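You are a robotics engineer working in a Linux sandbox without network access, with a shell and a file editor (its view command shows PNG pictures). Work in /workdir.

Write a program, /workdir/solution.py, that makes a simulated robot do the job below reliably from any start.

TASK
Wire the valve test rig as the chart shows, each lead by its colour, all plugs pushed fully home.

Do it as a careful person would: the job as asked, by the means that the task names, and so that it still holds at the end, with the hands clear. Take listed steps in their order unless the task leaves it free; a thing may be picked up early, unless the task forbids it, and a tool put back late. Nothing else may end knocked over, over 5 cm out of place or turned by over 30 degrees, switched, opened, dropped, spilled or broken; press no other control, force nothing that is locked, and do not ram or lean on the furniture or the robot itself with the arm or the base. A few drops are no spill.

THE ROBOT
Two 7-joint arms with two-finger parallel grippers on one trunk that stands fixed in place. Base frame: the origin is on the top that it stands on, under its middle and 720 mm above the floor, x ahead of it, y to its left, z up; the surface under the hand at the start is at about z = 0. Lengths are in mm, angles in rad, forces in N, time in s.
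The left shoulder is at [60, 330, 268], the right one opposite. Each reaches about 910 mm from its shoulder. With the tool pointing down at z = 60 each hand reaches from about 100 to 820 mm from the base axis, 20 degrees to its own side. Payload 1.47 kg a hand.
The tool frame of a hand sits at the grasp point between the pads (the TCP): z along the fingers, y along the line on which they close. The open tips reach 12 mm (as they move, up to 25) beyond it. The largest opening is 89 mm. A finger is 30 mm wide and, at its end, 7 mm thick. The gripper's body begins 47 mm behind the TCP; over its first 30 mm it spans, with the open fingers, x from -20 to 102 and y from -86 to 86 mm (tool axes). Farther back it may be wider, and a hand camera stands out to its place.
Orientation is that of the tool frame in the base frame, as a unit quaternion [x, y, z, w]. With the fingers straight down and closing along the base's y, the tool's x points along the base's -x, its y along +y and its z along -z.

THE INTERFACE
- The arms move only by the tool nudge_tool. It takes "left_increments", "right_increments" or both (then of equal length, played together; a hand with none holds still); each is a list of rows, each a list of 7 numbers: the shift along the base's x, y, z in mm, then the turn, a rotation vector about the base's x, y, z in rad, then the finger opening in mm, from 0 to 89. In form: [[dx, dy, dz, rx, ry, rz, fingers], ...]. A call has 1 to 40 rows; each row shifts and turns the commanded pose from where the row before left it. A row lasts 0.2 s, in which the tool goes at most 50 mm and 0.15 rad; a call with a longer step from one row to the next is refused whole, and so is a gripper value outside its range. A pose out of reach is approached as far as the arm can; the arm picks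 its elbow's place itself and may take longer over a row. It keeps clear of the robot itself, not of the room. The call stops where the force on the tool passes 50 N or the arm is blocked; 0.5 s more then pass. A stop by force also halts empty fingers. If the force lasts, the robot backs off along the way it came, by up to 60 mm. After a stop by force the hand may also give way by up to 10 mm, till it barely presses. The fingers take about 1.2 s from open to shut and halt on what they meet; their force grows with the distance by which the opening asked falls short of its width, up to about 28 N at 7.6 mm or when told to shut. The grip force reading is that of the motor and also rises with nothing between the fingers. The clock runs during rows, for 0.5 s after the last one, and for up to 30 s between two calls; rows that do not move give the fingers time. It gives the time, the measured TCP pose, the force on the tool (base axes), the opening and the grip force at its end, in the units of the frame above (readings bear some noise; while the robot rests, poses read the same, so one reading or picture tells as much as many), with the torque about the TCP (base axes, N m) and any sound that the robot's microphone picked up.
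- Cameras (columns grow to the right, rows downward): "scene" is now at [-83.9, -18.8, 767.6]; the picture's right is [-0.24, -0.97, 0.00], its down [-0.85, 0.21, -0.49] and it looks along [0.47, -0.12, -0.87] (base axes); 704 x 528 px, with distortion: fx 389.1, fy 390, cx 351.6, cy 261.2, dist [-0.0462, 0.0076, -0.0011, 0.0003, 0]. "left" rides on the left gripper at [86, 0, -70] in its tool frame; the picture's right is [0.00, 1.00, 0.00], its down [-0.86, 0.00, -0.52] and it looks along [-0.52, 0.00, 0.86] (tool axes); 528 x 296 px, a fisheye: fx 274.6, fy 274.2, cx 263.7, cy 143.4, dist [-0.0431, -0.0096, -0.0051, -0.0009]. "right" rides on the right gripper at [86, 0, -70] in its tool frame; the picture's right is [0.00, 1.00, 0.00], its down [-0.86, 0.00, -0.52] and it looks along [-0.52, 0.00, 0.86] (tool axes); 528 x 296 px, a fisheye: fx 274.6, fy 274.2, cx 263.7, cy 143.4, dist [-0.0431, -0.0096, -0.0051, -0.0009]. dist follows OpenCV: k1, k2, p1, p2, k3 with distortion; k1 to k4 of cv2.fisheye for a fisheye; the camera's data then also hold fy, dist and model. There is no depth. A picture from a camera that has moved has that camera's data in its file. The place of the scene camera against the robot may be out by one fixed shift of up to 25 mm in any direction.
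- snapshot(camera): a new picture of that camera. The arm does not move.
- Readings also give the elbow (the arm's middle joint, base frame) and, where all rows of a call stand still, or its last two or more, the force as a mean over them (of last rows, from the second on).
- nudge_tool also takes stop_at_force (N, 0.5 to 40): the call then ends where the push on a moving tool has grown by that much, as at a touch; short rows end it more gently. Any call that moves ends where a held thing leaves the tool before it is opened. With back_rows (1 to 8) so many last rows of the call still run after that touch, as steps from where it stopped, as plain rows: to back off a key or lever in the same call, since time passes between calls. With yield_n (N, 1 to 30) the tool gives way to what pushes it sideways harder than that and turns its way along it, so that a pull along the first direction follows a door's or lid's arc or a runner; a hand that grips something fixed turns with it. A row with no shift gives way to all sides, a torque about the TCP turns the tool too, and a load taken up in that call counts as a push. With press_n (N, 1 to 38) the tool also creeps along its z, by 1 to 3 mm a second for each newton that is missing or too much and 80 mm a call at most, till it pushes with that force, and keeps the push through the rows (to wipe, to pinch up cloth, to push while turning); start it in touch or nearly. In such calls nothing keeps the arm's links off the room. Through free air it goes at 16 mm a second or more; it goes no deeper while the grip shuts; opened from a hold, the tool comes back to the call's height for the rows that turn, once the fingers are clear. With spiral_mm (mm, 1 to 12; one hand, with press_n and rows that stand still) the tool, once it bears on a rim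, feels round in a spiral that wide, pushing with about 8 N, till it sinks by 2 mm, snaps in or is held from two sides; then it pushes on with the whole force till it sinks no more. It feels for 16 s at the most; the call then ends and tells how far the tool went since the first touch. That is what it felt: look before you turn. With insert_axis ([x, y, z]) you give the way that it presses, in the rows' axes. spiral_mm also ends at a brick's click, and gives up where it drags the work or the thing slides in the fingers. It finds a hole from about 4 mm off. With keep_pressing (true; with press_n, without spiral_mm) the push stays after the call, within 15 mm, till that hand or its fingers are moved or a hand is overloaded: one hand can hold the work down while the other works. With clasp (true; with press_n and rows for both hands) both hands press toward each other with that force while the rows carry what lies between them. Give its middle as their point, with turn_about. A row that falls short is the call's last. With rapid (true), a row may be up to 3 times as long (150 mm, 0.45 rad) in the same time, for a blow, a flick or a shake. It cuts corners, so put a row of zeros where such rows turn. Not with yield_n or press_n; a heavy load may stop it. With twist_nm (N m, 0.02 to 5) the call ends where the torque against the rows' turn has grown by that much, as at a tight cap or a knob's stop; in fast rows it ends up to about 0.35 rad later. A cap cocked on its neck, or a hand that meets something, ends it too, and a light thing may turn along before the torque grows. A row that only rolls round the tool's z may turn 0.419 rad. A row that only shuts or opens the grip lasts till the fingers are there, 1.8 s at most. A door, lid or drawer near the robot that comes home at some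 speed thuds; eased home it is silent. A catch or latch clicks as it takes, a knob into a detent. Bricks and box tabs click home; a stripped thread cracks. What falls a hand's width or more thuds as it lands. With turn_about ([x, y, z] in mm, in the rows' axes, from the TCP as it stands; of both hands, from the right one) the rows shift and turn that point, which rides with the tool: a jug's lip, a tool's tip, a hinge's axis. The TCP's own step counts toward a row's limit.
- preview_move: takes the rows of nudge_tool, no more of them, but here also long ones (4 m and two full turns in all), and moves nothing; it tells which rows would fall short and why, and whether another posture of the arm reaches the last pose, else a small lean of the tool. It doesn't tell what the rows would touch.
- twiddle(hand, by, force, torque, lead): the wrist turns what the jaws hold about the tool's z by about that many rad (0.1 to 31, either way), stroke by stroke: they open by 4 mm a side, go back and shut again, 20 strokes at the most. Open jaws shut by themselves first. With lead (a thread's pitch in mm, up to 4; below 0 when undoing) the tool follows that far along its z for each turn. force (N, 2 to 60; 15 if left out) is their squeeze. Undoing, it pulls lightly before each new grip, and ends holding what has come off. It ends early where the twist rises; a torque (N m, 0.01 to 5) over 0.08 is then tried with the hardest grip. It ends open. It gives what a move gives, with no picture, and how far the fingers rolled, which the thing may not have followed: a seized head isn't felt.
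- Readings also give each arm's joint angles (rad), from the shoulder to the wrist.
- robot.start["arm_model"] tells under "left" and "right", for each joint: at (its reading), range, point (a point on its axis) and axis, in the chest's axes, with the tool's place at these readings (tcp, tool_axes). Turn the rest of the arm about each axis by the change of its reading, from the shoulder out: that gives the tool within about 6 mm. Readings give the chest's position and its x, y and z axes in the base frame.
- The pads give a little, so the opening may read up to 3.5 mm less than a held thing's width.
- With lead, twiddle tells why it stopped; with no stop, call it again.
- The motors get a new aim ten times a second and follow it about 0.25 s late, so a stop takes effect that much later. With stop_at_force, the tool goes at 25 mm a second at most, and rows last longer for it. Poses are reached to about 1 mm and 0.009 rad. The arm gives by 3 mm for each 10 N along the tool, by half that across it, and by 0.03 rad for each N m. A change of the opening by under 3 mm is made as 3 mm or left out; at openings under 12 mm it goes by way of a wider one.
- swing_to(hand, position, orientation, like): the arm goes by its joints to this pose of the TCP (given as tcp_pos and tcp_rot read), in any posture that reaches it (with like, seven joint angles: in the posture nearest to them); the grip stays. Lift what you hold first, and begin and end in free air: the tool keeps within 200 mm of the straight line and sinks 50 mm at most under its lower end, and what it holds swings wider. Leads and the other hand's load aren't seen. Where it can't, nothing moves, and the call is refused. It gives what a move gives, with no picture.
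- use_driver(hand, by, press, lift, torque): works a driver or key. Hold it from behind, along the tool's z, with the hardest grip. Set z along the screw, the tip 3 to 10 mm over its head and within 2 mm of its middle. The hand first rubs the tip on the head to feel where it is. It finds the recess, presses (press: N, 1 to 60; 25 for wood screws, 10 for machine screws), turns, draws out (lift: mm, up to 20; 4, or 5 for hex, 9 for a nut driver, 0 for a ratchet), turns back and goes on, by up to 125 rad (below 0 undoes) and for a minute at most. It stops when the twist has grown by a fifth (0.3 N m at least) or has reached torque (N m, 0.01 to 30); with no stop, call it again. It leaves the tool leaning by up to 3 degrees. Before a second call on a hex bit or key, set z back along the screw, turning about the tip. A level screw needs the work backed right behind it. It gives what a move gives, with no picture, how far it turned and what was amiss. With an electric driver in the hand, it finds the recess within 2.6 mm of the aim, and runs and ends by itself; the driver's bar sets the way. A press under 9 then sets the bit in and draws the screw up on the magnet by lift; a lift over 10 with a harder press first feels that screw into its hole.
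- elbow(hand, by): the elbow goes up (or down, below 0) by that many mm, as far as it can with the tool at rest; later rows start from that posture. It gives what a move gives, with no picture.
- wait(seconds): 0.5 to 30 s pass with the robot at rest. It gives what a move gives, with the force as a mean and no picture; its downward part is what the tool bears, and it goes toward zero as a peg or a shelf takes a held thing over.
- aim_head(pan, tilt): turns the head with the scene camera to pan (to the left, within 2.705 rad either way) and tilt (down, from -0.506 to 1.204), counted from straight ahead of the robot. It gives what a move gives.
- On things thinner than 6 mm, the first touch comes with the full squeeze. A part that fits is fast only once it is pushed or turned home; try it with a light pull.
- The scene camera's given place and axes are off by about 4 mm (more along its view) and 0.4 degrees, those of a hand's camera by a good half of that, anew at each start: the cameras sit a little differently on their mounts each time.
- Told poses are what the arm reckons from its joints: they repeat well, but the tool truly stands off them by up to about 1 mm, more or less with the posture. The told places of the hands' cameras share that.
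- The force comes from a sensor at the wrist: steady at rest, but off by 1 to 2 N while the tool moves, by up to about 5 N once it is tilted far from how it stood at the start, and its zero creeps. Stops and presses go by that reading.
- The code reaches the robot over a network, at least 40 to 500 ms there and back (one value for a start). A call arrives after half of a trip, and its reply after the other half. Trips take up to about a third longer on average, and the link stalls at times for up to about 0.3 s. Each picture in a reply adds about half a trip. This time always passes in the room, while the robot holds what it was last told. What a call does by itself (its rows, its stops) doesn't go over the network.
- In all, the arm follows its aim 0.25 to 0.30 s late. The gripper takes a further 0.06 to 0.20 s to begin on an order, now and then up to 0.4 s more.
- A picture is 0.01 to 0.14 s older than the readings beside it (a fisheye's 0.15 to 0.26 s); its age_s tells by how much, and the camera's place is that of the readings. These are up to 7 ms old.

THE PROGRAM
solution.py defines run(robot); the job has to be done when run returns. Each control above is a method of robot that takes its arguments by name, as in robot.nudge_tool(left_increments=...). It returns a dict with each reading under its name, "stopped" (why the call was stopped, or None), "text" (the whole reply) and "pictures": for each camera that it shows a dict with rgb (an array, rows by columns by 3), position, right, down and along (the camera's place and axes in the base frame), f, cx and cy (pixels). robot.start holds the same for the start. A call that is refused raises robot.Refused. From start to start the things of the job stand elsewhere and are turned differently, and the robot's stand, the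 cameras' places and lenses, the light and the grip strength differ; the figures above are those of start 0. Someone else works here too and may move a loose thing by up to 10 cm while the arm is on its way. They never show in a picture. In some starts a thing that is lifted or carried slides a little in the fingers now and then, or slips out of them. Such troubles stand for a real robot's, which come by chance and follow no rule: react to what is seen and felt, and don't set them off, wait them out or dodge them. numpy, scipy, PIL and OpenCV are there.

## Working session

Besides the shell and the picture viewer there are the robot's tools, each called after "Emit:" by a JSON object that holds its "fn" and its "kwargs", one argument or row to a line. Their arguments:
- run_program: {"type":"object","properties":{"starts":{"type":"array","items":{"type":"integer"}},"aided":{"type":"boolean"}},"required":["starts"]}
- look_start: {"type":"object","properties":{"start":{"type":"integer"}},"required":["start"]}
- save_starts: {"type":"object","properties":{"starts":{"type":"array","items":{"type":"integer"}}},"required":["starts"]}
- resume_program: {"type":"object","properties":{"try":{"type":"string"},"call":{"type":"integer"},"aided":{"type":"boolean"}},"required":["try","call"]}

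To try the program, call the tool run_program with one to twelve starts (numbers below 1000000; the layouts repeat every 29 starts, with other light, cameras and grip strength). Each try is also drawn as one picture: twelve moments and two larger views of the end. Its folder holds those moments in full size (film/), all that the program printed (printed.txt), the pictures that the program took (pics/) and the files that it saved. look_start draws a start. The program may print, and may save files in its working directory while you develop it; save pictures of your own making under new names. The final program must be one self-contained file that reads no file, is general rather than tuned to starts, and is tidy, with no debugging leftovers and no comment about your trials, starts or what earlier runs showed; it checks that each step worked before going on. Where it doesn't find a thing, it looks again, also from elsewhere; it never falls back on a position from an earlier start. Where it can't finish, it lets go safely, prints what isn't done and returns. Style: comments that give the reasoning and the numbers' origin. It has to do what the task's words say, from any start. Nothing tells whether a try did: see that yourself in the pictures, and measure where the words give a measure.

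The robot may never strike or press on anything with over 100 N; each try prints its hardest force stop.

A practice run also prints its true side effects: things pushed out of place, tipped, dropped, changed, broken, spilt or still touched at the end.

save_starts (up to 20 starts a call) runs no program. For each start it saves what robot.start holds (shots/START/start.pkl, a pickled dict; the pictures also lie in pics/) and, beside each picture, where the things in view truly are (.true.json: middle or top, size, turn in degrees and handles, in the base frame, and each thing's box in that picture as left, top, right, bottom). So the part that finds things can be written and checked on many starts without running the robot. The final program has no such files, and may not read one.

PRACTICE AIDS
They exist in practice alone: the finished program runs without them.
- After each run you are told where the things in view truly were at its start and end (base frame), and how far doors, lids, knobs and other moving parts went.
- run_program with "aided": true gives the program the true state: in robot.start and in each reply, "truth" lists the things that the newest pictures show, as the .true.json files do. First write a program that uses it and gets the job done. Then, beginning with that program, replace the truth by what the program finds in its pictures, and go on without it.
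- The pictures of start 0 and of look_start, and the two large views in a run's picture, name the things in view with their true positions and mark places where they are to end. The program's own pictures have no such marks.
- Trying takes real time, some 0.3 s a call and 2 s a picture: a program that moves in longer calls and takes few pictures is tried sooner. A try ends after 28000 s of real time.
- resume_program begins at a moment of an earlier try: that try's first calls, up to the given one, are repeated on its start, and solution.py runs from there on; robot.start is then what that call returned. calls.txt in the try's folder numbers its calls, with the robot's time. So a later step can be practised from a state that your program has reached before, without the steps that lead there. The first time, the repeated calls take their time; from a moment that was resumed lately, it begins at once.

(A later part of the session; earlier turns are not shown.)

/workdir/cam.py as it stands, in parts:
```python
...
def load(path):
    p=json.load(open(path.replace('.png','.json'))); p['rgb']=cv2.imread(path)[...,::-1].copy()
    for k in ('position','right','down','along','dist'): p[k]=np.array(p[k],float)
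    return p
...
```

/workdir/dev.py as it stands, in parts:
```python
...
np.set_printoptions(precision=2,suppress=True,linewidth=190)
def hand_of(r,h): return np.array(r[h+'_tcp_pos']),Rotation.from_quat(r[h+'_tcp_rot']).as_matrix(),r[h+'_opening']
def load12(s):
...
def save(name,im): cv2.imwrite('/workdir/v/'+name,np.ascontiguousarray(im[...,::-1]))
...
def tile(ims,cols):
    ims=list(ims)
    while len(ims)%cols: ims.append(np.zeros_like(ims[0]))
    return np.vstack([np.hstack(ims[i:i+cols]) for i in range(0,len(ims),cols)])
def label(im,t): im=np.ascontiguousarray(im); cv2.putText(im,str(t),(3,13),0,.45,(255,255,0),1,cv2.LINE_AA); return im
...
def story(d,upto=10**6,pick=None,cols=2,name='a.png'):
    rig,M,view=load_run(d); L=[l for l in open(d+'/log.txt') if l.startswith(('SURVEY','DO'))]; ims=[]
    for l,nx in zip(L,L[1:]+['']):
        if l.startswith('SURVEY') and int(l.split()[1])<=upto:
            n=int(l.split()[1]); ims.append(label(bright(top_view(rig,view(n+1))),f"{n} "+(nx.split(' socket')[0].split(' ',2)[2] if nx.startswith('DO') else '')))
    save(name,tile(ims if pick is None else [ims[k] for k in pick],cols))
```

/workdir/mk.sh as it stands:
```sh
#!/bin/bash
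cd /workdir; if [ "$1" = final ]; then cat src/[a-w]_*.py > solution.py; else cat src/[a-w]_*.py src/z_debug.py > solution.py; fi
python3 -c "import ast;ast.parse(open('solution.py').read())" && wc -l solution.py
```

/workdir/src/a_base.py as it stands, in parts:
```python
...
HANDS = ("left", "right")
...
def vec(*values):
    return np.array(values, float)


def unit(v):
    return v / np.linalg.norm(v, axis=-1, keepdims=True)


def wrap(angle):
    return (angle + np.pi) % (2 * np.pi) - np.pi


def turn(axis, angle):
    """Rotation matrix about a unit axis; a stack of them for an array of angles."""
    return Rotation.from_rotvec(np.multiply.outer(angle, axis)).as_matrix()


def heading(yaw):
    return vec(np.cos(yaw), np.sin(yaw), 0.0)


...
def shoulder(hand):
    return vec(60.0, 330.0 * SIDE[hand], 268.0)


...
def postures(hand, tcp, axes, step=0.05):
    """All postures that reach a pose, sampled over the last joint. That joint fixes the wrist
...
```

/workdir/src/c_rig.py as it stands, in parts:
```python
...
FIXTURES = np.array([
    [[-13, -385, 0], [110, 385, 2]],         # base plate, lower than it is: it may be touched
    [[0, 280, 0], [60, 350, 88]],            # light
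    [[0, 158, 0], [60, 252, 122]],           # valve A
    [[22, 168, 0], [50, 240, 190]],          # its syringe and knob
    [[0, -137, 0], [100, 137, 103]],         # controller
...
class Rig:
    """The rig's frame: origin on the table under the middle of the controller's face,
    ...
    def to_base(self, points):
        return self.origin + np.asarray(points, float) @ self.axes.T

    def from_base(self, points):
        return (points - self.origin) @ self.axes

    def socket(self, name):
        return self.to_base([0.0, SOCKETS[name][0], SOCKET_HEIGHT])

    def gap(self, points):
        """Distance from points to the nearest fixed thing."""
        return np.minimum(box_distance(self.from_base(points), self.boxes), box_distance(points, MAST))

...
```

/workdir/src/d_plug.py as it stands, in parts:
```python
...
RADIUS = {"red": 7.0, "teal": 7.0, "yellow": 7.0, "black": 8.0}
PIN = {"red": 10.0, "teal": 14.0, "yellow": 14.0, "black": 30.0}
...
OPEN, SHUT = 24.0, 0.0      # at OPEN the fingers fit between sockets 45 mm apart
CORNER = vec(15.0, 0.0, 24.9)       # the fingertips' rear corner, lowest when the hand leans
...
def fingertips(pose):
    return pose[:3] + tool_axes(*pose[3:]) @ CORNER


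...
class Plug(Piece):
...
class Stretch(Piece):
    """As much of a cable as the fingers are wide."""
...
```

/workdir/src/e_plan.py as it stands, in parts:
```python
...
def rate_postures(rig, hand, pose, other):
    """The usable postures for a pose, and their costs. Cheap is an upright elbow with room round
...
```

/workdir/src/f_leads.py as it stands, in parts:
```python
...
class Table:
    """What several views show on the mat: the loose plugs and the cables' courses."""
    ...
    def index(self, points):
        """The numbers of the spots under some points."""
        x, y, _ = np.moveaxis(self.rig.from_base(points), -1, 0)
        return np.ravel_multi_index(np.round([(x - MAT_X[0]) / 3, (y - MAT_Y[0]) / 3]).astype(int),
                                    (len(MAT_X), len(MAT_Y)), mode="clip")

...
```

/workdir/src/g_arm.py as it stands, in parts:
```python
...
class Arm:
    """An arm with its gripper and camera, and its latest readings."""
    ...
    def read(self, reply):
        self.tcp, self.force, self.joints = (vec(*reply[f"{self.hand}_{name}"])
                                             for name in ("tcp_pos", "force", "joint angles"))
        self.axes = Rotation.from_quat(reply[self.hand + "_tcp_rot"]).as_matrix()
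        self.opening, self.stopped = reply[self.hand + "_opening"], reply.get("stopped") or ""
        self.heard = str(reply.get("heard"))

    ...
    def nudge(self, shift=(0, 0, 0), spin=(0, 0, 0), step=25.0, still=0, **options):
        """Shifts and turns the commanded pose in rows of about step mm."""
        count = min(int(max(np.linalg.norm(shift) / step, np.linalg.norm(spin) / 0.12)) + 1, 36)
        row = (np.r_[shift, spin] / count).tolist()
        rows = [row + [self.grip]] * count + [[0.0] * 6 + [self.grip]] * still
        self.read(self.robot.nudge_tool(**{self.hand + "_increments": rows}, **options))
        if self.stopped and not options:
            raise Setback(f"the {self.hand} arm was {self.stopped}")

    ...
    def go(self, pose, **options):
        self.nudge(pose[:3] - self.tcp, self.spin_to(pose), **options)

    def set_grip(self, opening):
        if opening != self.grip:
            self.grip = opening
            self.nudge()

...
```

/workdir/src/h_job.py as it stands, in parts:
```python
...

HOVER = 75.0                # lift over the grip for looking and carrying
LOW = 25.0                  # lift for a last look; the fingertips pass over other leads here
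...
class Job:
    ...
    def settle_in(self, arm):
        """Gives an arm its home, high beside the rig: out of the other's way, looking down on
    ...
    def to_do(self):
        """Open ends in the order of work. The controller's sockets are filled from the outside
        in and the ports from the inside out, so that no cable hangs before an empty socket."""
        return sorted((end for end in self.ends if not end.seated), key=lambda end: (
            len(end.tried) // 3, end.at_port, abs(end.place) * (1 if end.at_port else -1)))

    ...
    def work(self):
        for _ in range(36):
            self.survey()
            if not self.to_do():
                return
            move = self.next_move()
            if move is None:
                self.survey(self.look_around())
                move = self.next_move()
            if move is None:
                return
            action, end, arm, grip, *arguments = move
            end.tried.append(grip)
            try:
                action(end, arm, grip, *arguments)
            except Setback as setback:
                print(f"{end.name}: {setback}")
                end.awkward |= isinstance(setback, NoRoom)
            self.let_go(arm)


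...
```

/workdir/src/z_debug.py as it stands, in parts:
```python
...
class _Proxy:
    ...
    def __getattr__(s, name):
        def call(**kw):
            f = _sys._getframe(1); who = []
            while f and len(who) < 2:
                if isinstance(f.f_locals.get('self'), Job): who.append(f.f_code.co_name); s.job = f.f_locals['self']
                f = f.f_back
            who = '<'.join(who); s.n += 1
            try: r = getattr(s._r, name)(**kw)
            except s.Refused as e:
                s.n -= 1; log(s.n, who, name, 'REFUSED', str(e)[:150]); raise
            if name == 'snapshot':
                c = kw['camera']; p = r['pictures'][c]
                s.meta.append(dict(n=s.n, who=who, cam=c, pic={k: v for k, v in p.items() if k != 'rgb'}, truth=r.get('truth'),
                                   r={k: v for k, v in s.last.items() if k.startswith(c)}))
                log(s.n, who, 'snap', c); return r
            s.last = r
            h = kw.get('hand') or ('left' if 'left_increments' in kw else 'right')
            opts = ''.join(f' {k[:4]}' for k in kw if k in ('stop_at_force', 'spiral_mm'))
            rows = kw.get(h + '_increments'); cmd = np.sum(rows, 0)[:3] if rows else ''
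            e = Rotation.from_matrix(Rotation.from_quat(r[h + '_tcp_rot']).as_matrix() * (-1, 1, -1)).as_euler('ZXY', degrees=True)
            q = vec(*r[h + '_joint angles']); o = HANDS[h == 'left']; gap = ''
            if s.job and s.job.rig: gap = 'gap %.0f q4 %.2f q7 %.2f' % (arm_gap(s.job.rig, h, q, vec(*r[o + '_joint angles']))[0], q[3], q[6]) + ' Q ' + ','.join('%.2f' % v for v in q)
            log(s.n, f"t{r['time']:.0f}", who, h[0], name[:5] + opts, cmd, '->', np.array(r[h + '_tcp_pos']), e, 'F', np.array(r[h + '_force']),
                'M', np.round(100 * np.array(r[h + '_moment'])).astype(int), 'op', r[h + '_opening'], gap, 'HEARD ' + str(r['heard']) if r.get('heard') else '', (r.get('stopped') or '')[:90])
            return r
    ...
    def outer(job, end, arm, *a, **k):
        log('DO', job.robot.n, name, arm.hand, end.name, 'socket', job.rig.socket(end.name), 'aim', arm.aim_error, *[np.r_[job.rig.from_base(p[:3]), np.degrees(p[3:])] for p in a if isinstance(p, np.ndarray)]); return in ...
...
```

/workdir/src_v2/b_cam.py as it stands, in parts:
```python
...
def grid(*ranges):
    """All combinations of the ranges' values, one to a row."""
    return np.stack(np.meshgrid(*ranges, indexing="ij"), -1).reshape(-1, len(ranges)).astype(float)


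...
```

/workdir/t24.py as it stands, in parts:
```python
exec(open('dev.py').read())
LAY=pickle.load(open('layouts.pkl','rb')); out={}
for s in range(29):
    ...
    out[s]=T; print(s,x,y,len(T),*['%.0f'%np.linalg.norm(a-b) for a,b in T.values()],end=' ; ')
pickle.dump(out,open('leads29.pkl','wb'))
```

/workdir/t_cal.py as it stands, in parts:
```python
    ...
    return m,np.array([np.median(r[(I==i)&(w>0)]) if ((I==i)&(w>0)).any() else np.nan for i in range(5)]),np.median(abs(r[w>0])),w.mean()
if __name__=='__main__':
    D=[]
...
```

```bash
cd /workdir && cat > fake.py <<'EOF'
# kinematic stand-in with elastic ropes, for checking the planning logic
import os; os.environ['OMP_NUM_THREADS']=os.environ['OPENBLAS_NUM_THREADS']='1'
exec(open('dev.py').read())
LAY=pickle.load(open('layouts.pkl','rb'))
TRUE=pickle.load(open('leads29.pkl','rb'))
STIFF=float(os.environ.get('STIFF',500))
class Rope:
    """nodes 10 mm apart from plug front to plug front; 4 rigid links at each end"""
    def __init__(s,P):
        s.P=P[:,:2].copy(); d=np.diff(s.P,axis=0); s.L=np.linalg.norm(d,axis=1); s.k0=np.diff(np.unwrap(np.arctan2(d[:,1],d[:,0]))); s.n=len(P)
        s.kb=np.full(s.n-2,STIFF); s.kb[:4]=s.kb[-4:]=1e6; s.mu=np.ones(s.n); s.mu[:3]=s.mu[-3:]=5; s.fix={}
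    def solve(s,fix,air=0):
        """fix: link -> (first node place, angle)"""
        fix={**s.fix,**fix}; P0=s.P.copy(); d=np.diff(P0,axis=0); x=np.r_[P0[0],np.unwrap(np.arctan2(d[:,1],d[:,0]))]; n=s.n; T=np.tril(np.ones((n,n-1)),-1); D=np.diff(np.eye(n+1)[2:],axis=0)
        mu=s.mu.copy()
        for k in fix: mu[abs(np.arange(n)-k)*10<(60 if k in s.fix else air)]*=0.05
        for it in range(14):
            a=x[2:]; P=x[:2]+T@(s.L[:,None]*np.c_[np.cos(a),np.sin(a)])
            Jx=np.c_[np.ones(n),np.zeros(n),T*(-s.L*np.sin(a))]; Jy=np.c_[np.zeros(n),np.ones(n),T*(s.L*np.cos(a))]
            r=P-P0; w=mu/np.maximum(np.linalg.norm(r,axis=1),0.3 if it else 5)
            H=D.T@(s.kb[:,None]*10*D)+Jx.T@(w[:,None]*Jx)+Jy.T@(w[:,None]*Jy); g=D.T@(s.kb*10*(np.diff(a)-s.k0))+Jx.T@(w*r[:,0])+Jy.T@(w*r[:,1])
            for k,(p,ang) in fix.items():
                H+=100*(np.outer(Jx[k],Jx[k])+np.outer(Jy[k],Jy[k])); g+=100*(Jx[k]*(P[k,0]-p[0])+Jy[k]*(P[k,1]-p[1])); H[k+2,k+2]+=1e6; g[k+2]+=1e6*wrap(a[k]-ang)
            st=np.linalg.solve(H+1e-3*np.eye(n+1),g); x=x-st*min(1,0.3/max(abs(st[2:]).max(),1e-9))
        a=x[2:]; s.P=x[:2]+T@(s.L[:,None]*np.c_[np.cos(a),np.sin(a)])
    def plug(s,port,colour):
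        P=s.P[::-1] if port else s.P; ax=np.r_[unit(P[0]-P[3]),0]; return Plug(colour,np.r_[P[0],RADIUS[colour]]-14*ax,ax)
    def dense(s): return np.c_[np.linspace(s.P[:-1],s.P[1:],5).reshape(-1,2),np.full(5*(s.n-1),3)]
class Fake:
    class Refused(Exception): pass
    def __init__(s,start): s.start=start; s.r=dict(start); s.held=None; s.calls=0
    def pose(s,h):
        y,r,t=Rotation.from_matrix(Rotation.from_quat(s.r[h+'_tcp_rot']).as_matrix()*(-1,1,-1)).as_euler('ZXY'); return np.r_[s.r[h+'_tcp_pos'],y,-t,r]
    def set(s,h,p,R,q):
        old=s.pose(h); s.r.update({h+'_tcp_pos':p,h+'_tcp_rot':Rotation.from_matrix(R).as_quat(),h+'_joint angles':q}); new=s.pose(h); new[3]=old[3]+wrap(new[3]-old[3]); s.calls+=1
        if s.held and s.held[0]==h:
            _,rope,k,off,ang=s.held
            for t in np.linspace(0,1,int(max(np.linalg.norm((new-old)[:2])/15,abs(new-old)[3]/.15))+2)[1:]:
                p=old+t*(new-old); f=fingertips(p); rope.solve({k:((f+turn(Z,p[3])@off)[:2],p[3]+ang)},air=1.2*f[2]+30*(f[2]>5))
        return dict(s.r)
    def swing_to(s,hand,position,orientation,like): return s.set(hand,vec(*position),Rotation.from_quat(orientation).as_matrix(),vec(*like))
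    def nudge_tool(s,**kw):
        h='left' if 'left_increments' in kw else 'right'; rows=np.array(kw[h+'_increments']); d=rows.sum(0); g=rows[-1,6]; job=s.job
        p=vec(*s.r[h+'_tcp_pos'])+d[:3]; R=Rotation.from_rotvec(d[3:6]).as_matrix()@Rotation.from_quat(s.r[h+'_tcp_rot']).as_matrix(); p[2]-=min((p+R@CORNER)[2],0); q=vec(*s.r[h+'_joint angles'])
        if abs(d[:6]).max()>0:
            Q=postures(h,p,R,0.02); c=np.abs(Q-q).sum(1)
            if len(Q) and c.min()<2.5: q=Q[c.argmin()]
            else: job.story.append('!unreachable')
        s.set(h,p,R,q)
        if g>0:
            s.r[h+'_opening']=g
            if s.held and s.held[0]==h:
                rope=s.held[1]; s.held=None; e=job.cur
                if e.seated: k=rope.n-2 if e.at_port else 0; a=job.rig.socket(e.name)[:2]; rope.fix[k]=(a-(rope.L[-1],0),0) if e.at_port else (a,np.pi)
                rope.solve({})
        elif not s.held:
            e=job.cur; rope=job.ropes[e]; P=s.pose(h); f=fingertips(P); k=np.linalg.norm(rope.P[:-1]-(f+(10 if P[4]<.3 else 0)*heading(P[3]))[:2],axis=1).argmin(); d=rope.P[k+1]-rope.P[k]
            a=np.arctan2(d[1],d[0])-P[3]; s.held=(h,rope,k,np.r_[rope.P[k]-f[:2],0]@turn(Z,P[3]),np.pi*np.round(a/np.pi)); s.r[h+'_opening']=2*RADIUS[e.colour] if job.act=='connect' else 3
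        return dict(s.r)
def make(seed):
    rnd=np.random.RandomState(seed); x,y,_=LAY[seed%29]; rig=Rig(x,y)
    rb=Fake(pickle.load(open(f'shots/{seed%29}/start.pkl','rb'))); job=Job(rb); job.rig=rig; rb.job=job
    rows={'HEAT A':(-55,235),'LIGHT':(-125,240),'DRIVE A':(-225,220),'TRIGGER':(-70,-240),'DRIVE B':(-145,-250),'HEAT B':(-205,-215)}
    job.ropes={}
    for e in job.ends:
        if e.at_port: continue
        while True:
            c=vec(*rows[e.name])+rnd.uniform(-1,1,2)*(40,55); a=np.sign(c[1])*np.pi/2+rnd.uniform(-.28,.28); true=seed<58 and e.name in TRUE[seed%29]
            if true: p0,p1=TRUE[seed%29][e.name]; c=(p0+p1)/2; a=np.arctan2(*(p1-p0)[::-1])
            s=np.linspace(-156,156,35); u=vec(np.cos(a),np.sin(a)); w=vec(-u[1],u[0])
            p=c+s[:,None]*u+(rnd.choice([-1,1])*16*np.sin(s/156*2*np.pi)*np.cos(s/156*np.pi/2))[:,None]*w
            p=np.vstack([p[0]-np.arange(4,0,-1)[:,None]*9.5*u,p,p[-1]+np.arange(1,5)[:,None]*9.5*u]); P=rig.to_base(np.c_[p,0*p[:,0]+3])
            if true or rig.gap(P).min()>14 and min(np.linalg.norm((P-shoulder(h))[:,:2],axis=1).min() for h in HANDS)>85 and abs(p[:,1]).max()<540: break
        job.ropes[e]=job.ropes[e.mate]=Rope(P)
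    return job
plug_of=lambda job,e:job.ropes[e].plug(e.at_port,e.colour)
Arm.look=lambda a:a.robot.job
def _push(job,arm,seat,pin): arm.go(seat); return True,True
Job.push=_push
Plug.find_again=lambda p,job,reach:plug_of(job,job.cur)
def _fa(st,job,reach):
    P=job.ropes[job.cur].dense(); k=np.linalg.norm(P-st.centre,axis=1).argmin(); return Stretch(st.colour,st.centre,st.axis)
Stretch.find_again=_fa
def _hem(piece,job):
    e=job.cur; L=(np.concatenate([r.dense() for o,r in job.ropes.items() if r is not job.ropes[e]])-piece.centre)@turn(Z,piece.yaw)
    return ((L[:,0]>-21)&(L[:,0]<6)&(abs(L[:,1])<20)).any() or ((L[:,0]>0)&(L[:,0]<14+PIN[e.colour])&(abs(L[:,1])<4)).any()
Plug.hemmed_in=_hem
def _survey(job,more=()):
    job.table=T=Table(job.rig,[])
    for c in RADIUS:
        m=np.zeros(len(T.spots))
        for e,r in job.ropes.items():
            if e.colour==c:
                for d in grid((-2,2),(-2,2),[0]): m[T.index(r.dense()+d)]=1
                if not e.seated:
                    p=plug_of(job,e); m[T.index(p.centre+grid(np.arange(-14,15,2),np.arange(-7,8,2),[0])@turn(Z,p.yaw).T)]=1
        T.covers[c]=m
    for e in job.ends:
        if not e.seated:
            p=plug_of(job,e); e.awkward&=e.plug is not None and np.linalg.norm(p.centre-e.plug.centre)<12; e.plug,e.loose=p,True
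    job.film.append(draw(job))
Job.survey=_survey
_next=Job.next_move
def nxt(job):
    t=time.time(); m=_next(job); job.tmax=max(job.tmax,time.time()-t)
    if m:
        job.cur=e=m[1]; p=job.rig.from_base(e.plug.centre); job.act=m[0].__name__; tag=m[2].hand[0].upper()+':'+''.join(w[0] for w in e.name.split())
        if job.act=='connect': job.story.append(tag+'%+.0f'%np.degrees(m[4])*int(m[4]!=0)+'LOOP'*int(abs(m[3][3])>3.8))
        else: job.story.append('t'+tag+'(%.0f,%.0f,%.0f|b%.0f t%.1f s%.1f d%.0f)'%(*p[:2],np.degrees(e.plug.yaw),np.linalg.norm(m[4].centre-e.plug.tail),m[3][4],wrap(2*(m[3][3]-m[4].yaw))/2,np.linalg.norm((m[5]-m[3])[:2])))
        label(job.film[-1],job.story[-1])
    return m
Job.next_move=nxt
def draw(job):
    im=np.full((200,400,3),90,'u1'); f=lambda P:np.round(np.c_[200-job.rig.from_base(P)[:,1]/3,40-job.rig.from_base(P)[:,0]/3]).astype(np.int32)
    for b in FIXTURES[:8]: cv2.rectangle(im,*map(tuple,f(job.rig.to_base(b)).tolist()),(150,150,150))
    for c,r in ((shoulder('left'),20),(shoulder('right'),20),(0*X,17)): cv2.circle(im,tuple(f(c[None])[0].tolist()),r,(200,200,200))
    for e,r in job.ropes.items():
        col=dict(red=(255,0,0),teal=(0,200,255),yellow=(255,255,0),black=(0,0,0))[e.colour]; cv2.polylines(im,[f(np.c_[r.P,0*r.P[:,0]])],False,col,1,cv2.LINE_AA); p=plug_of(job,e); cv2.polylines(im,[f(np.array([p.tail,p.centre+14*p.axis]))],False,col,4)
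    return im
def begin(seed):
    job=make(seed); job.story=[]; job.film=[]; job.tmax=0
    for arm in sorted(job.arms,key=lambda arm:arm.side*(job.rig.origin-arm.tcp)[1]): job.settle_in(arm)
    for arm in job.arms: arm.set_grip(OPEN)
    return job
if __name__=='__main__':
    import builtins
    for seed in map(int,sys.argv[1:]):
        t=time.time(); job=begin(seed); rate_postures.cache_clear()
        print=lambda s:job.story.append('!'+s.split(': ')[1][:12])
        try: job.work()
        except Setback as s: job.story.append('STOP '+str(s))
        left=[(e.name,*np.round(job.rig.from_base(plug_of(job,e).centre)[:2]),round(np.degrees(plug_of(job,e).yaw))) for e in job.to_do()]
        builtins.print(seed,job.rig.origin[:2].astype(int),'OK' if not left else 'FAIL',len(job.story),'c%d %.0fs/%.0fs'%(job.robot.calls,time.time()-t,job.tmax),*(job.story if left else [s for s in job.story if s[0] in 't!' or set(s)&set('+-P')])[:40],*['%s(%.0f,%.0f,%d)'%l for l in left][:4],flush=True)
        save(f'fake{seed}.png',tile(job.film[:20],4))
EOF
(timeout 560 python3 fake.py 0 9 2>&1 | tail -20) & (timeout 560 python3 fake.py 4 16 2>&1 | tail -20); wait
```

```text
4 [423  12] OK 16 c417 4s/1s !no room for  tL:DB(-114,-109,89|b24 t0.1 s0.0 d72) tL:DA(-312,8,-106|b23 t0.1 s0.0 d34) L:LP
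16 [ 373 -138] OK 23 c541 8s/1s tL:HA(-30,51,-89|b25 t0.6 s0.7 d89) tL:T(-66,18,95|b25 t0.6 s0.3 d25) !no room for  tL:L(-93,125,-93|b61 t0.1 s0.0 d61) !no room for  tL:VAH(-36,381,80|b60 t0.1 s0.0 d57) tR:VBH(-216,-300,-108|b26 t0.6 s0.3 d24) L:LP tL:CT(-30,-342,-82|b25 t0.6 s0.5 d55) tL:L(-100,101,-40|b130 t0.1 s0.0 d183)
0 [ 423 -138] OK 15 c381 4s/1s tL:HA(-59,86,-93|b25 t0.6 s-0.3 d40) tR:VBH(-253,-273,-112|b62 t0.1 s0.0 d25) !unreachable L:LP
9 [373 112] OK 17 c538 12s/3s tL:HA(-40,114,-96|b25 t0.6 s-0.9 d57) tL:T(-28,-60,90|b106 t0.6 s-0.5 d143) tL:L(-125,42,-93|b25 t0.1 s0.0 d25) tL:L(-137,35,-83|b25 t0.1 s0.0 d25) L:L+15 tL:VAH(-27,404,62|b27 t0.6 s0.0 d34) L:LP
```

View /workdir/v/fake9.png

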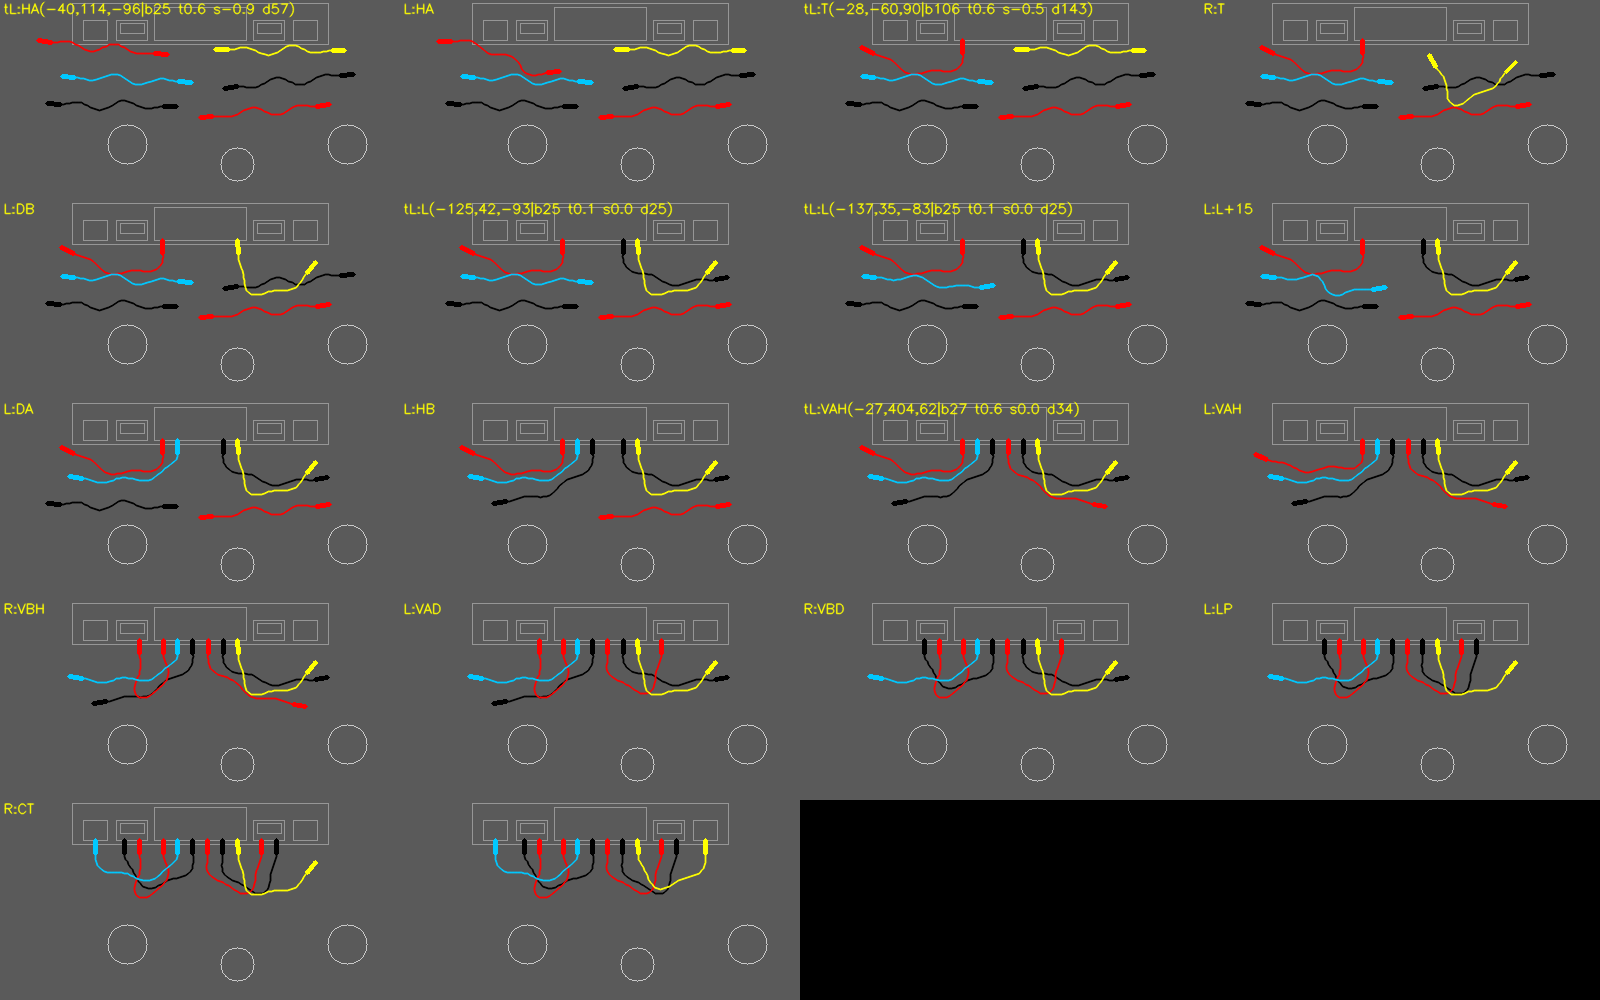

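```bash
cd /workdir && sed -i "s/set(s)&set('+-P')/set(s)\&set('+-O')/" fake.py && (timeout 560 python3 fake.py $(seq 0 2 28) > f1.txt 2>&1 & timeout 560 python3 fake.py $(seq 1 2 28) > f2.txt 2>&1; wait); sort -n f1.txt f2.txt | cut -c1-420
```

```text
0 [ 423 -138] OK 15 c381 4s/1s tL:HA(-59,86,-93|b25 t0.6 s-0.3 d40) tR:VBH(-253,-273,-112|b62 t0.1 s0.0 d25) !unreachable
1 [423 -38] OK 18 c491 6s/1s tL:T(-53,-119,100|b27 t0.6 s0.5 d82) tL:DA(-340,-33,-107|b63 t0.6 s-0.3 d56) tL:DA(-339,-50,-138|b64 t0.1 s0.0 d34) tL:DA(-333,-55,-149|b44 t0.1 s0.0 d25) tL:CT(-4,-401,-74|b43 t0.6 s0.5 d45) tR:CT(-17,-402,-42|b22 t0.1 s0.0 d41)
2 [ 423 -138] OK 17 c478 7s/2s tR:HA(-64,41,-93|b26 t0.6 s0.0 d25) tR:T(-42,-117,102|b25 t0.6 s0.9 d76) tL:VAH(-42,397,86|b41 t0.6 s0.0 d25) !unreachable tR:CT(-9,-395,-57|b60 t0.6 s0.0 d57)
3 [ 423 -138] OK 15 c368 4s/1s tL:HA(-44,60,-85|b25 t0.6 s-0.5 d46) tR:T(-59,-87,91|b43 t0.6 s0.3 d46) !unreachable
4 [423  12] OK 16 c417 4s/1s !no room for  tL:DB(-114,-109,89|b24 t0.1 s0.0 d72) tL:DA(-312,8,-106|b23 t0.1 s0.0 d34)
5 [423 -38] OK 22 c454 4s/1s tL:T(-59,-94,75|b24 t0.1 s0.0 d25) !no room for  tL:DA(-169,114,-90|b136 t0.1 s0.0 d68) !no room for  !no room for  tR:VBD(-142,-345,-71|b44 t0.1 s0.0 d61) tL:VAD(-173,317,96|b24 t0.1 s0.0 d25)
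6 [423 -38] OK 19 c517 7s/1s tL:HA(-64,43,-93|b24 t0.6 s-0.3 d46) tL:T(-42,-89,98|b23 t0.6 s0.5 d54) tL:HB(-332,41,105|b25 t0.6 s0.0 d57) tL:HB(-289,14,90|b24 t0.1 s0.0 d25) tL:VAH(-48,370,87|b61 t0.1 s0.0 d41) tR:VBH(-236,-285,-108|b25 t0.1 s0.0 d25) tR:CT(-5,-406,-63|b24 t0.6 s0.3 d46)
7 [ 373 -138] OK 15 c458 8s/2s tR:HA(-54,8,-92|b26 t0.6 s-0.5 d95) tL:T(-110,50,97|b24 t0.1 s0.0 d25) L:T-15 R:DB-15 tL:VAH(-40,389,99|b23 t0.6 s0.3 d33)
8 [ 423 -138] OK 19 c416 4s/1s !no room for  tL:HA(-70,111,-96|b25 t0.1 s0.0 d76) tR:T(-35,-57,88|b25 t0.6 s-0.5 d55) !unreachable !unreachable tL:LP(-38,345,74|b61 t0.6 s0.0 d41)
9 [373 112] OK 17 c538 12s/3s tL:HA(-40,114,-96|b25 t0.6 s-0.9 d57) tL:T(-28,-60,90|b106 t0.6 s-0.5 d143) tL:L(-125,42,-93|b25 t0.1 s0.0 d25) tL:L(-137,35,-83|b25 t0.1 s0.0 d25) L:L+15 tL:VAH(-27,404,62|b27 t0.6 s0.0 d34)
10 [ 323 -188] OK 19 c549 8s/1s tL:HA(-37,108,-90|b25 t0.6 s0.9 d79) R:T+15 !no room for  tR:DB(-89,-146,101|b26 t0.1 s0.0 d57) tR:HB(-101,-18,76|b42 t0.6 s0.0 d25) tR:VBD(-56,-372,-72|b25 t0.1 s0.0 d25) tR:VBH(-179,-311,-97|b24 t0.1 s0.0 d72)
11 [423  12] OK 26 c556 7s/1s tL:HA(-33,70,-88|b24 t0.6 s-0.9 d89) tL:T(-55,-107,103|b26 t0.6 s0.3 d40) !no room for  !no room for  tL:DA(-80,141,-91|b43 t0.1 s0.0 d91) !no room for  tL:HB(-87,41,69|b25 t0.1 s0.0 d57) tL:DB(-135,-63,75|b135 t0.1 s0.0 d122) tL:VBD(-239,-309,-97|b25 t0.1 s0.0 d25) tL:CT(5,-401,-59|b41 t0.6 s0.3 d60) tR:CT(-36,-408,-44|b27 t0.1 s0.0 d25)
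12 [ 423 -138] OK 16 c404 5s/1s tL:HA(-40,99,-95|b25 t0.6 s-0.7 d53) tL:VAH(-19,412,65|b43 t0.6 s0.0 d41) tR:VBH(-263,-267,-116|b82 t0.1 s0.0 d111) !unreachable
13 [ 423 -138] OK 21 c439 4s/1s tL:HA(-55,104,-95|b203 t0.6 s-0.5 d201) !no room for  tR:DB(-114,-112,87|b164 t0.1 s0.0 d90) tL:L(-36,18,-82|b25 t0.6 s-0.9 d54) !no room for  tR:VBH(-151,-325,-92|b22 t0.1 s0.0 d25) !unreachable
14 [ 423 -138] OK 20 c425 4s/1s !no room for  tL:HA(-141,-45,-99|b25 t0.1 s0.0 d25) !no room for  tR:VBH(-160,-293,-80|b60 t0.1 s0.0 d47) !unreachable tL:LP(-47,366,69|b42 t0.1 s0.0 d41)
15 [ 423 -138] OK 18 c407 5s/1s !no room for  tL:HA(-88,102,-91|b25 t0.1 s0.0 d69) tL:T(-62,-43,92|b42 t0.6 s0.3 d24) tR:VBH(-248,-276,-114|b23 t0.1 s0.0 d25) !unreachable
16 [ 373 -138] OK 23 c541 8s/1s tL:HA(-30,51,-89|b25 t0.6 s0.7 d89) tL:T(-66,18,95|b25 t0.6 s0.3 d25) !no room for  tL:L(-93,125,-93|b61 t0.1 s0.0 d61) !no room for  tL:VAH(-36,381,80|b60 t0.1 s0.0 d57) tR:VBH(-216,-300,-108|b26 t0.6 s0.3 d24) tL:CT(-30,-342,-82|b25 t0.6 s0.5 d55) tL:L(-100,101,-40|b130 t0.1 s0.0 d183)
17 [423 -38] OK 18 c480 6s/1s tL:T(-41,-121,98|b24 t0.6 s0.7 d60) tL:VAH(-51,390,86|b41 t0.1 s0.0 d25) tL:VBH(-242,-285,-114|b24 t0.1 s0.0 d25) tL:CT(-12,-398,-62|b60 t0.6 s0.0 d47) tR:CT(-24,-398,-43|b43 t0.1 s0.0 d34) tR:CT(-34,-405,-49|b43 t0.1 s0.0 d25)
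18 [ 423 -138] OK 28 c555 7s/1s tL:HA(-62,114,-106|b62 t0.6 s-0.3 d60) !no room for  tL:HA(-82,139,-74|b41 t0.1 s0.0 d25) tL:VAH(32,450,66|b24 t0.1 s0.0 d25) !unreachable tL:LP(-43,375,72|b44 t0.1 s0.0 d41) tR:CT(-40,-400,-85|b42 t0.6 s0.0 d25) tR:CT(-44,-400,-61|b25 t0.1 s0.0 d25) !no room for  tL:HA(-93,115,6|b60 t0.1 s0.0 d47) !no room for  tL:HA(-79,108,-26|b60 t0.1 s0.0 d25) tL:HA(-83,112,-36|b80 t0.1 s0.0 d114)
19 [ 373 -188] OK 39 c789 118s/13s tR:HA(-31,-42,-90|b61 t0.6 s-0.7 d95) !no room for  tL:HA(-94,1,-66|b24 t0.1 s0.0 d25) tR:T(-77,26,88|b21 t0.1 s0.0 d64) !no room for  tR:DB(-106,-74,85|b105 t0.1 s0.0 d157) tR:T(-76,73,49|b126 t0.1 s0.0 d33) R:T-15 !no room for  L:L-15 !no room for  tL:L(-87,136,-102|b60 t0.1 s0.0 d34) !no room for  tR:DA(-292,-37,-102|b27 t0.6 s0.0 d69) R:HB-15 tL:VAH(-32,319,97|b100 t0.1 s0.0 d19
20 [423 -88] OK 13 c347 3s/1s tL:HA(-39,86,-94|b25 t0.6 s-0.9 d54)
21 [423 -38] OK 22 c516 6s/1s tL:HA(-35,2,-88|b26 t0.6 s0.5 d59) tL:DA(-308,-11,-108|b43 t0.1 s0.0 d41) tL:VAH(-40,354,83|b43 t0.6 s0.0 d72) !no room for  tL:VAH(-70,340,33|b24 t0.1 s0.0 d41) !no room for  tR:VBD(-154,-362,-90|b24 t0.1 s0.0 d34) tL:LP(-54,367,68|b25 t0.1 s0.0 d61)
22 [423 -38] OK 18 c461 5s/1s tL:HA(-29,24,-86|b24 t0.6 s-0.9 d89) tL:L(-43,142,-89|b24 t0.6 s-0.7 d102) !no room for  tL:VAH(-55,396,97|b25 t0.6 s0.0 d72) tL:VBD(-253,-311,-109|b42 t0.1 s0.0 d41)
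23 [ 373 -188] OK 16 c455 4s/1s tR:T(-40,-74,89|b26 t0.6 s-0.9 d56) !no room for  tR:VBH(-167,-320,-95|b23 t0.1 s0.0 d34) R:CT-15
24 [423 -88] OK 24 c507 7s/1s tL:HA(-47,104,-88|b23 t0.6 s-0.5 d91) tL:T(-48,24,91|b25 t0.6 s0.7 d39) !no room for  tL:L(-107,125,-105|b23 t0.1 s0.0 d41) !no room for  !no room for  tR:VBH(-178,-316,-97|b26 t0.1 s0.0 d25) tL:CT(-34,-348,-110|b89 t0.1 s0.0 d105) tL:LP(-52,366,66|b23 t0.1 s0.0 d25)
25 [ 423 -138] OK 17 c378 4s/1s tL:HA(-67,94,-92|b21 t0.1 s0.0 d25) !no room for  tL:HB(-102,-130,105|b62 t0.1 s0.0 d91) !unreachable
26 [423 -38] OK 21 c488 6s/1s !no room for  tL:DA(-286,-56,-97|b63 t0.1 s0.0 d57) !no room for  tR:HB(-324,62,106|b62 t0.1 s0.0 d104) tL:VAH(-36,386,84|b63 t0.6 s0.0 d41) tL:VBD(-251,-320,-113|b26 t0.6 s0.0 d41) tR:CT(-50,-388,-70|b40 t0.1 s0.0 d25)
27 [423 -38] OK 21 c464 5s/1s !no room for  tR:DB(-112,-116,89|b64 t0.1 s0.0 d41) !no room for  tL:L(-90,125,-103|b40 t0.1 s0.0 d79) tL:HB(-317,60,99|b61 t0.1 s0.0 d57) tL:VBH(-257,-265,-112|b23 t0.1 s0.0 d41) tL:LP(-43,373,68|b23 t0.1 s0.0 d41)
28 [ 423 -138] OK 20 c509 7s/1s tL:HA(-35,16,-83|b24 t0.6 s-0.9 d53) tR:T(-54,-115,93|b24 t0.6 s0.5 d38) !no room for  tR:DB(-142,-96,92|b165 t0.1 s0.0 d91) tL:L(-82,106,-103|b41 t0.1 s0.0 d82) !unreachable tL:LP(-22,369,69|b63 t0.1 s0.0 d57)
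```

```bash
cd /workdir && sed -i 's/for _ in range(36):/for _ in range(ROUNDS):/; s/^HOVER = 75.0 /ROUNDS = 36                 # twelve plugs, and twice as many moves to spare\nHOVER = 75.0 /' src/h_job.py && ./mk.sh && echo "ROUNDS = 4" >> solution.py
```

```text
1475 solution.py
```

Emit:
{"fn": "run_program", "kwargs": {
  "starts": [9,16,22,1],
  "aided": true
}}

```text
start 9: the program ran to its end; ended at 282 s after 236 calls; force stops 0; side effects: none; picture: runs/020_start9/film.png
truly, at the start (base frame, mm): black lead middle [252.0, -153.0, 3.0]; black plug middle [230.0, 34.0, 8.0], turned 16.0 degrees; black plug middle [272.0, -341.0, 8.0], turned 49.0 degrees; black lead middle [180.0, 377.0, 3.0]; black plug middle [174.0, 189.0, 8.0], turned 163.0 degrees; black plug middle [183.0, 566.0, 8.0], turned 170.0 degrees; red lead middle [352.0, 404.0, 3.0]; red plug middle [332.0, 228.0, 7.0], turned 168.0 degrees; red plug middle [370.0, 582.0, 7.0], turned 159.0 degrees; red lead middle [162.0, -80.0, 3.0]; red plug middle [144.0, 97.0, 7.0], turned 61.0 degrees; red plug middle [178.0, -258.0, 7.0], turned 46.0 degrees; teal lead middle [257.0, 334.0, 3.0]; teal plug middle [248.0, 153.0, 7.0], turned 15.0 degrees; teal plug middle [264.0, 514.0, 7.0], turned 172.0 degrees; yellow lead middle [345.0, -128.0, 3.0]
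truly, at the end (base frame, mm): black lead middle [252.0, -153.0, 3.0]; black plug middle [230.0, 34.0, 8.0], turned 11.0 degrees; black plug middle [272.0, -341.0, 8.0], turned 163.0 degrees; black lead middle [180.0, 377.0, 3.0]; black plug middle [174.0, 189.0, 8.0], turned 163.0 degrees; black plug middle [183.0, 566.0, 8.0], turned 170.0 degrees; red lead middle [277.0, 326.0, 16.0]; red plug middle [359.0, 225.0, 40.0], turned -89.0 degrees; red plug middle [325.0, 482.0, 7.0], turned 144.0 degrees; red lead middle [162.0, -80.0, 3.0]; red plug middle [144.0, 97.0, 7.0], turned 43.0 degrees; red plug middle [178.0, -258.0, 7.0], turned 36.0 degrees; teal lead middle [257.0, 334.0, 3.0]; teal plug middle [248.0, 153.0, 7.0], turned 21.0 degrees; teal plug middle [264.0, 514.0, 7.0], turned 171.0 degrees; yellow lead middle [200.0, -57.0, 16.0]
Not plugged in: DRIVE B, LIGHT, DRIVE A, HEAT B, VALVE A HEAT, VALVE B HEAT, VALVE A DRIVE, VALVE B DRIVE, LIGHT POWER, CAMERA TRIGGER

start 16: the program ran to its end; ended at 323 s after 225 calls; force stops 0; side effects: none; picture: runs/020_start16/film.png
truly, at the start (base frame, mm): black lead middle [252.0, -381.0, 3.0]; black plug middle [268.0, -193.0, 8.0], turned 5.0 degrees; black plug middle [234.0, -568.0, 8.0], turned 37.0 degrees; black lead middle [147.0, 1.0, 3.0]; black plug middle [121.0, -185.0, 8.0], turned 156.0 degrees; black plug middle [172.0, 188.0, 8.0], turned 164.0 degrees; red lead middle [342.0, 92.0, 3.0]; red plug middle [343.0, -86.0, 7.0], turned 175.0 degrees; red plug middle [337.0, 271.0, 7.0], turned 166.0 degrees; red lead middle [174.0, -351.0, 3.0]; red plug middle [210.0, -177.0, 7.0], turned 43.0 degrees; red plug middle [136.0, -525.0, 7.0], turned 29.0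 degrees; teal lead middle [289.0, 167.0, 3.0]; teal plug middle [280.0, -13.0, 7.0], turned 15.0 degrees; teal plug middle [296.0, 347.0, 7.0], turned 172.0 degrees; yellow lead middle [324.0, -300.0, 3.0]
truly, at the end (base frame, mm): black lead middle [252.0, -381.0, 3.0]; black plug middle [268.0, -193.0, 8.0], turned 5.0 degrees; black plug middle [234.0, -568.0, 8.0], turned 33.0 degrees; black lead middle [146.0, 1.0, 3.0]; black plug middle [121.0, -185.0, 8.0], turned 167.0 degrees; black plug middle [165.0, 190.0, 8.0], turned -6.0 degrees; red lead middle [178.0, 30.0, 8.0]; red plug middle [312.0, -60.0, 8.0], turned 35.0 degrees; red plug middle [180.0, 159.0, 8.0], turned -170.0 degrees; red lead middle [174.0, -351.0, 3.0]; red plug middle [210.0, -177.0, 7.0], turned 43.0 degrees; red plug middle [136.0, -525.0, 7.0], turned 29.0 degrees; teal lead middle [275.0, 167.0, 10.0]; teal plug middle [247.0, -13.0, 7.0], turned 173.0 degrees; teal plug middle [289.0, 348.0, 8.0], turned -4.0 degrees; yellow lead middle [313.0, -291.0, 3.0]
HEAT A: the plug did not go into its socket
HEAT A: the plug did not go into its socket
Not plugged in: TRIGGER, DRIVE B, LIGHT, DRIVE A, HEAT B, VALVE A HEAT, VALVE B HEAT, VALVE A DRIVE, VALVE B DRIVE, LIGHT POWER, CAMERA TRIGGER, HEAT A

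start 22: the program ran to its end; ended at 277 s after 234 calls; force stops 0; side effects: none; picture: runs/020_start22/film.png
truly, at the start (base frame, mm): black lead middle [172.0, -187.0, 3.0]; black plug middle [193.0, 2.0, 8.0], turned 0.0 degrees; black plug middle [166.0, -374.0, 8.0], turned 78.0 degrees; black lead middle [167.0, 127.0, 3.0]; black plug middle [150.0, -60.0, 8.0], turned 161.0 degrees; black plug middle [182.0, 316.0, 8.0], turned 167.0 degrees; red lead middle [383.0, 166.0, 3.0]; red plug middle [393.0, -12.0, 7.0], turned 166.0 degrees; red plug middle [370.0, 344.0, 7.0], turned 171.0 degrees; red lead middle [205.0, -270.0, 3.0]; red plug middle [194.0, -92.0, 7.0], turned 63.0 degrees; red plug middle [215.0, -448.0, 7.0], turned 43.0 degrees; teal lead middle [389.0, 283.0, 4.0]; teal plug middle [376.0, 105.0, 7.0], turned 90.0 degrees; teal plug middle [374.0, 462.0, 7.0], turned 179.0 degrees; yellow lead middle [340.0, -195.0, 3.0]
truly, at the end (base frame, mm): black lead middle [266.0, -193.0, 17.0]; black plug middle [419.0, -105.0, 40.0], turned 97.0 degrees; black plug middle [166.0, -350.0, 8.0], turned 153.0 degrees; black lead middle [167.0, 127.0, 3.0]; black plug middle [150.0, -60.0, 8.0], turned 161.0 degrees; black plug middle [182.0, 316.0, 8.0], turned 167.0 degrees; red lead middle [356.0, 179.0, 21.0]; red plug middle [409.0, 75.0, 40.0], turned -91.0 degrees; red plug middle [359.0, 342.0, 7.0], turned 11.0 degrees; red lead middle [205.0, -270.0, 3.0]; red plug middle [194.0, -92.0, 7.0], turned 58.0 degrees; red plug middle [215.0, -448.0, 7.0], turned 65.0 degrees; teal lead middle [372.0, 281.0, 5.0]; teal plug middle [368.0, 104.0, 7.0], turned -166.0 degrees; teal plug middle [372.0, 463.0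, 7.0], turned 4.0 degrees; yellow lead middle [342.0, -208.0, 15.0]
Not plugged in: LIGHT, DRIVE A, HEAT B, VALVE A HEAT, VALVE B HEAT, VALVE A DRIVE, VALVE B DRIVE, LIGHT POWER, CAMERA TRIGGER

start 1: the program ran to its end; ended at 294 s after 241 calls; force stops 0; side effects: none; picture: runs/020_start1/film.png
truly, at the start (base frame, mm): black lead middle [307.0, -315.0, 3.0]; black plug middle [305.0, -127.0, 8.0], turned 10.0 degrees; black plug middle [308.0, -504.0, 8.0], turned 43.0 degrees; black lead middle [137.0, 100.0, 3.0]; black plug middle [81.0, -80.0, 8.0], turned 147.0 degrees; black plug middle [190.0, 281.0, 8.0], turned 155.0 degrees; red lead middle [347.0, 198.0, 3.0]; red plug middle [332.0, 21.0, 7.0], turned 170.0 degrees; red plug middle [359.0, 376.0, 7.0], turned 160.0 degrees; red lead middle [210.0, -243.0, 3.0]; red plug middle [243.0, -68.0, 7.0], turned 44.0 degrees; red plug middle [176.0, -418.0, 7.0], turned 30.0 degrees; teal lead middle [235.0, 209.0, 3.0]; teal plug middle [281.0, 34.0, 7.0], turned 33.0 degrees; teal plug middle [187.0, 383.0, 7.0], turned -170.0 degrees; yellow lead middle [394.0, -336.0, 3.0]
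truly, at the end (base frame, mm): black lead middle [307.0, -222.0, 14.0]; black plug middle [419.0, -106.0, 40.0], turned -54.0 degrees; black plug middle [291.0, -404.0, 8.0], turned -173.0 degrees; black lead middle [137.0, 100.0, 3.0]; black plug middle [81.0, -80.0, 8.0], turned 147.0 degrees; black plug middle [190.0, 281.0, 8.0], turned 155.0 degrees; red lead middle [321.0, 191.0, 14.0]; red plug middle [409.0, 75.0, 40.0], turned -97.0 degrees; red plug middle [349.0, 355.0, 7.0], turned -25.0 degrees; red lead middle [210.0, -243.0, 3.0]; red plug middle [243.0, -68.0, 7.0], turned 44.0 degrees; red plug middle [176.0, -418.0, 7.0], turned 30.0 degrees; teal lead middle [235.0, 209.0, 3.0]; teal plug middle [281.0, 34.0, 7.0], turned 33.0 degrees; teal plug middle [187.0, 383.0, 7.0], turned -170.0 degrees; yellow lead middle [325.0, -262.0, 15.0]
Not plugged in: LIGHT, DRIVE A, HEAT B, VALVE A HEAT, VALVE B HEAT, VALVE A DRIVE, VALVE B DRIVE, LIGHT POWER, CAMERA TRIGGER
```

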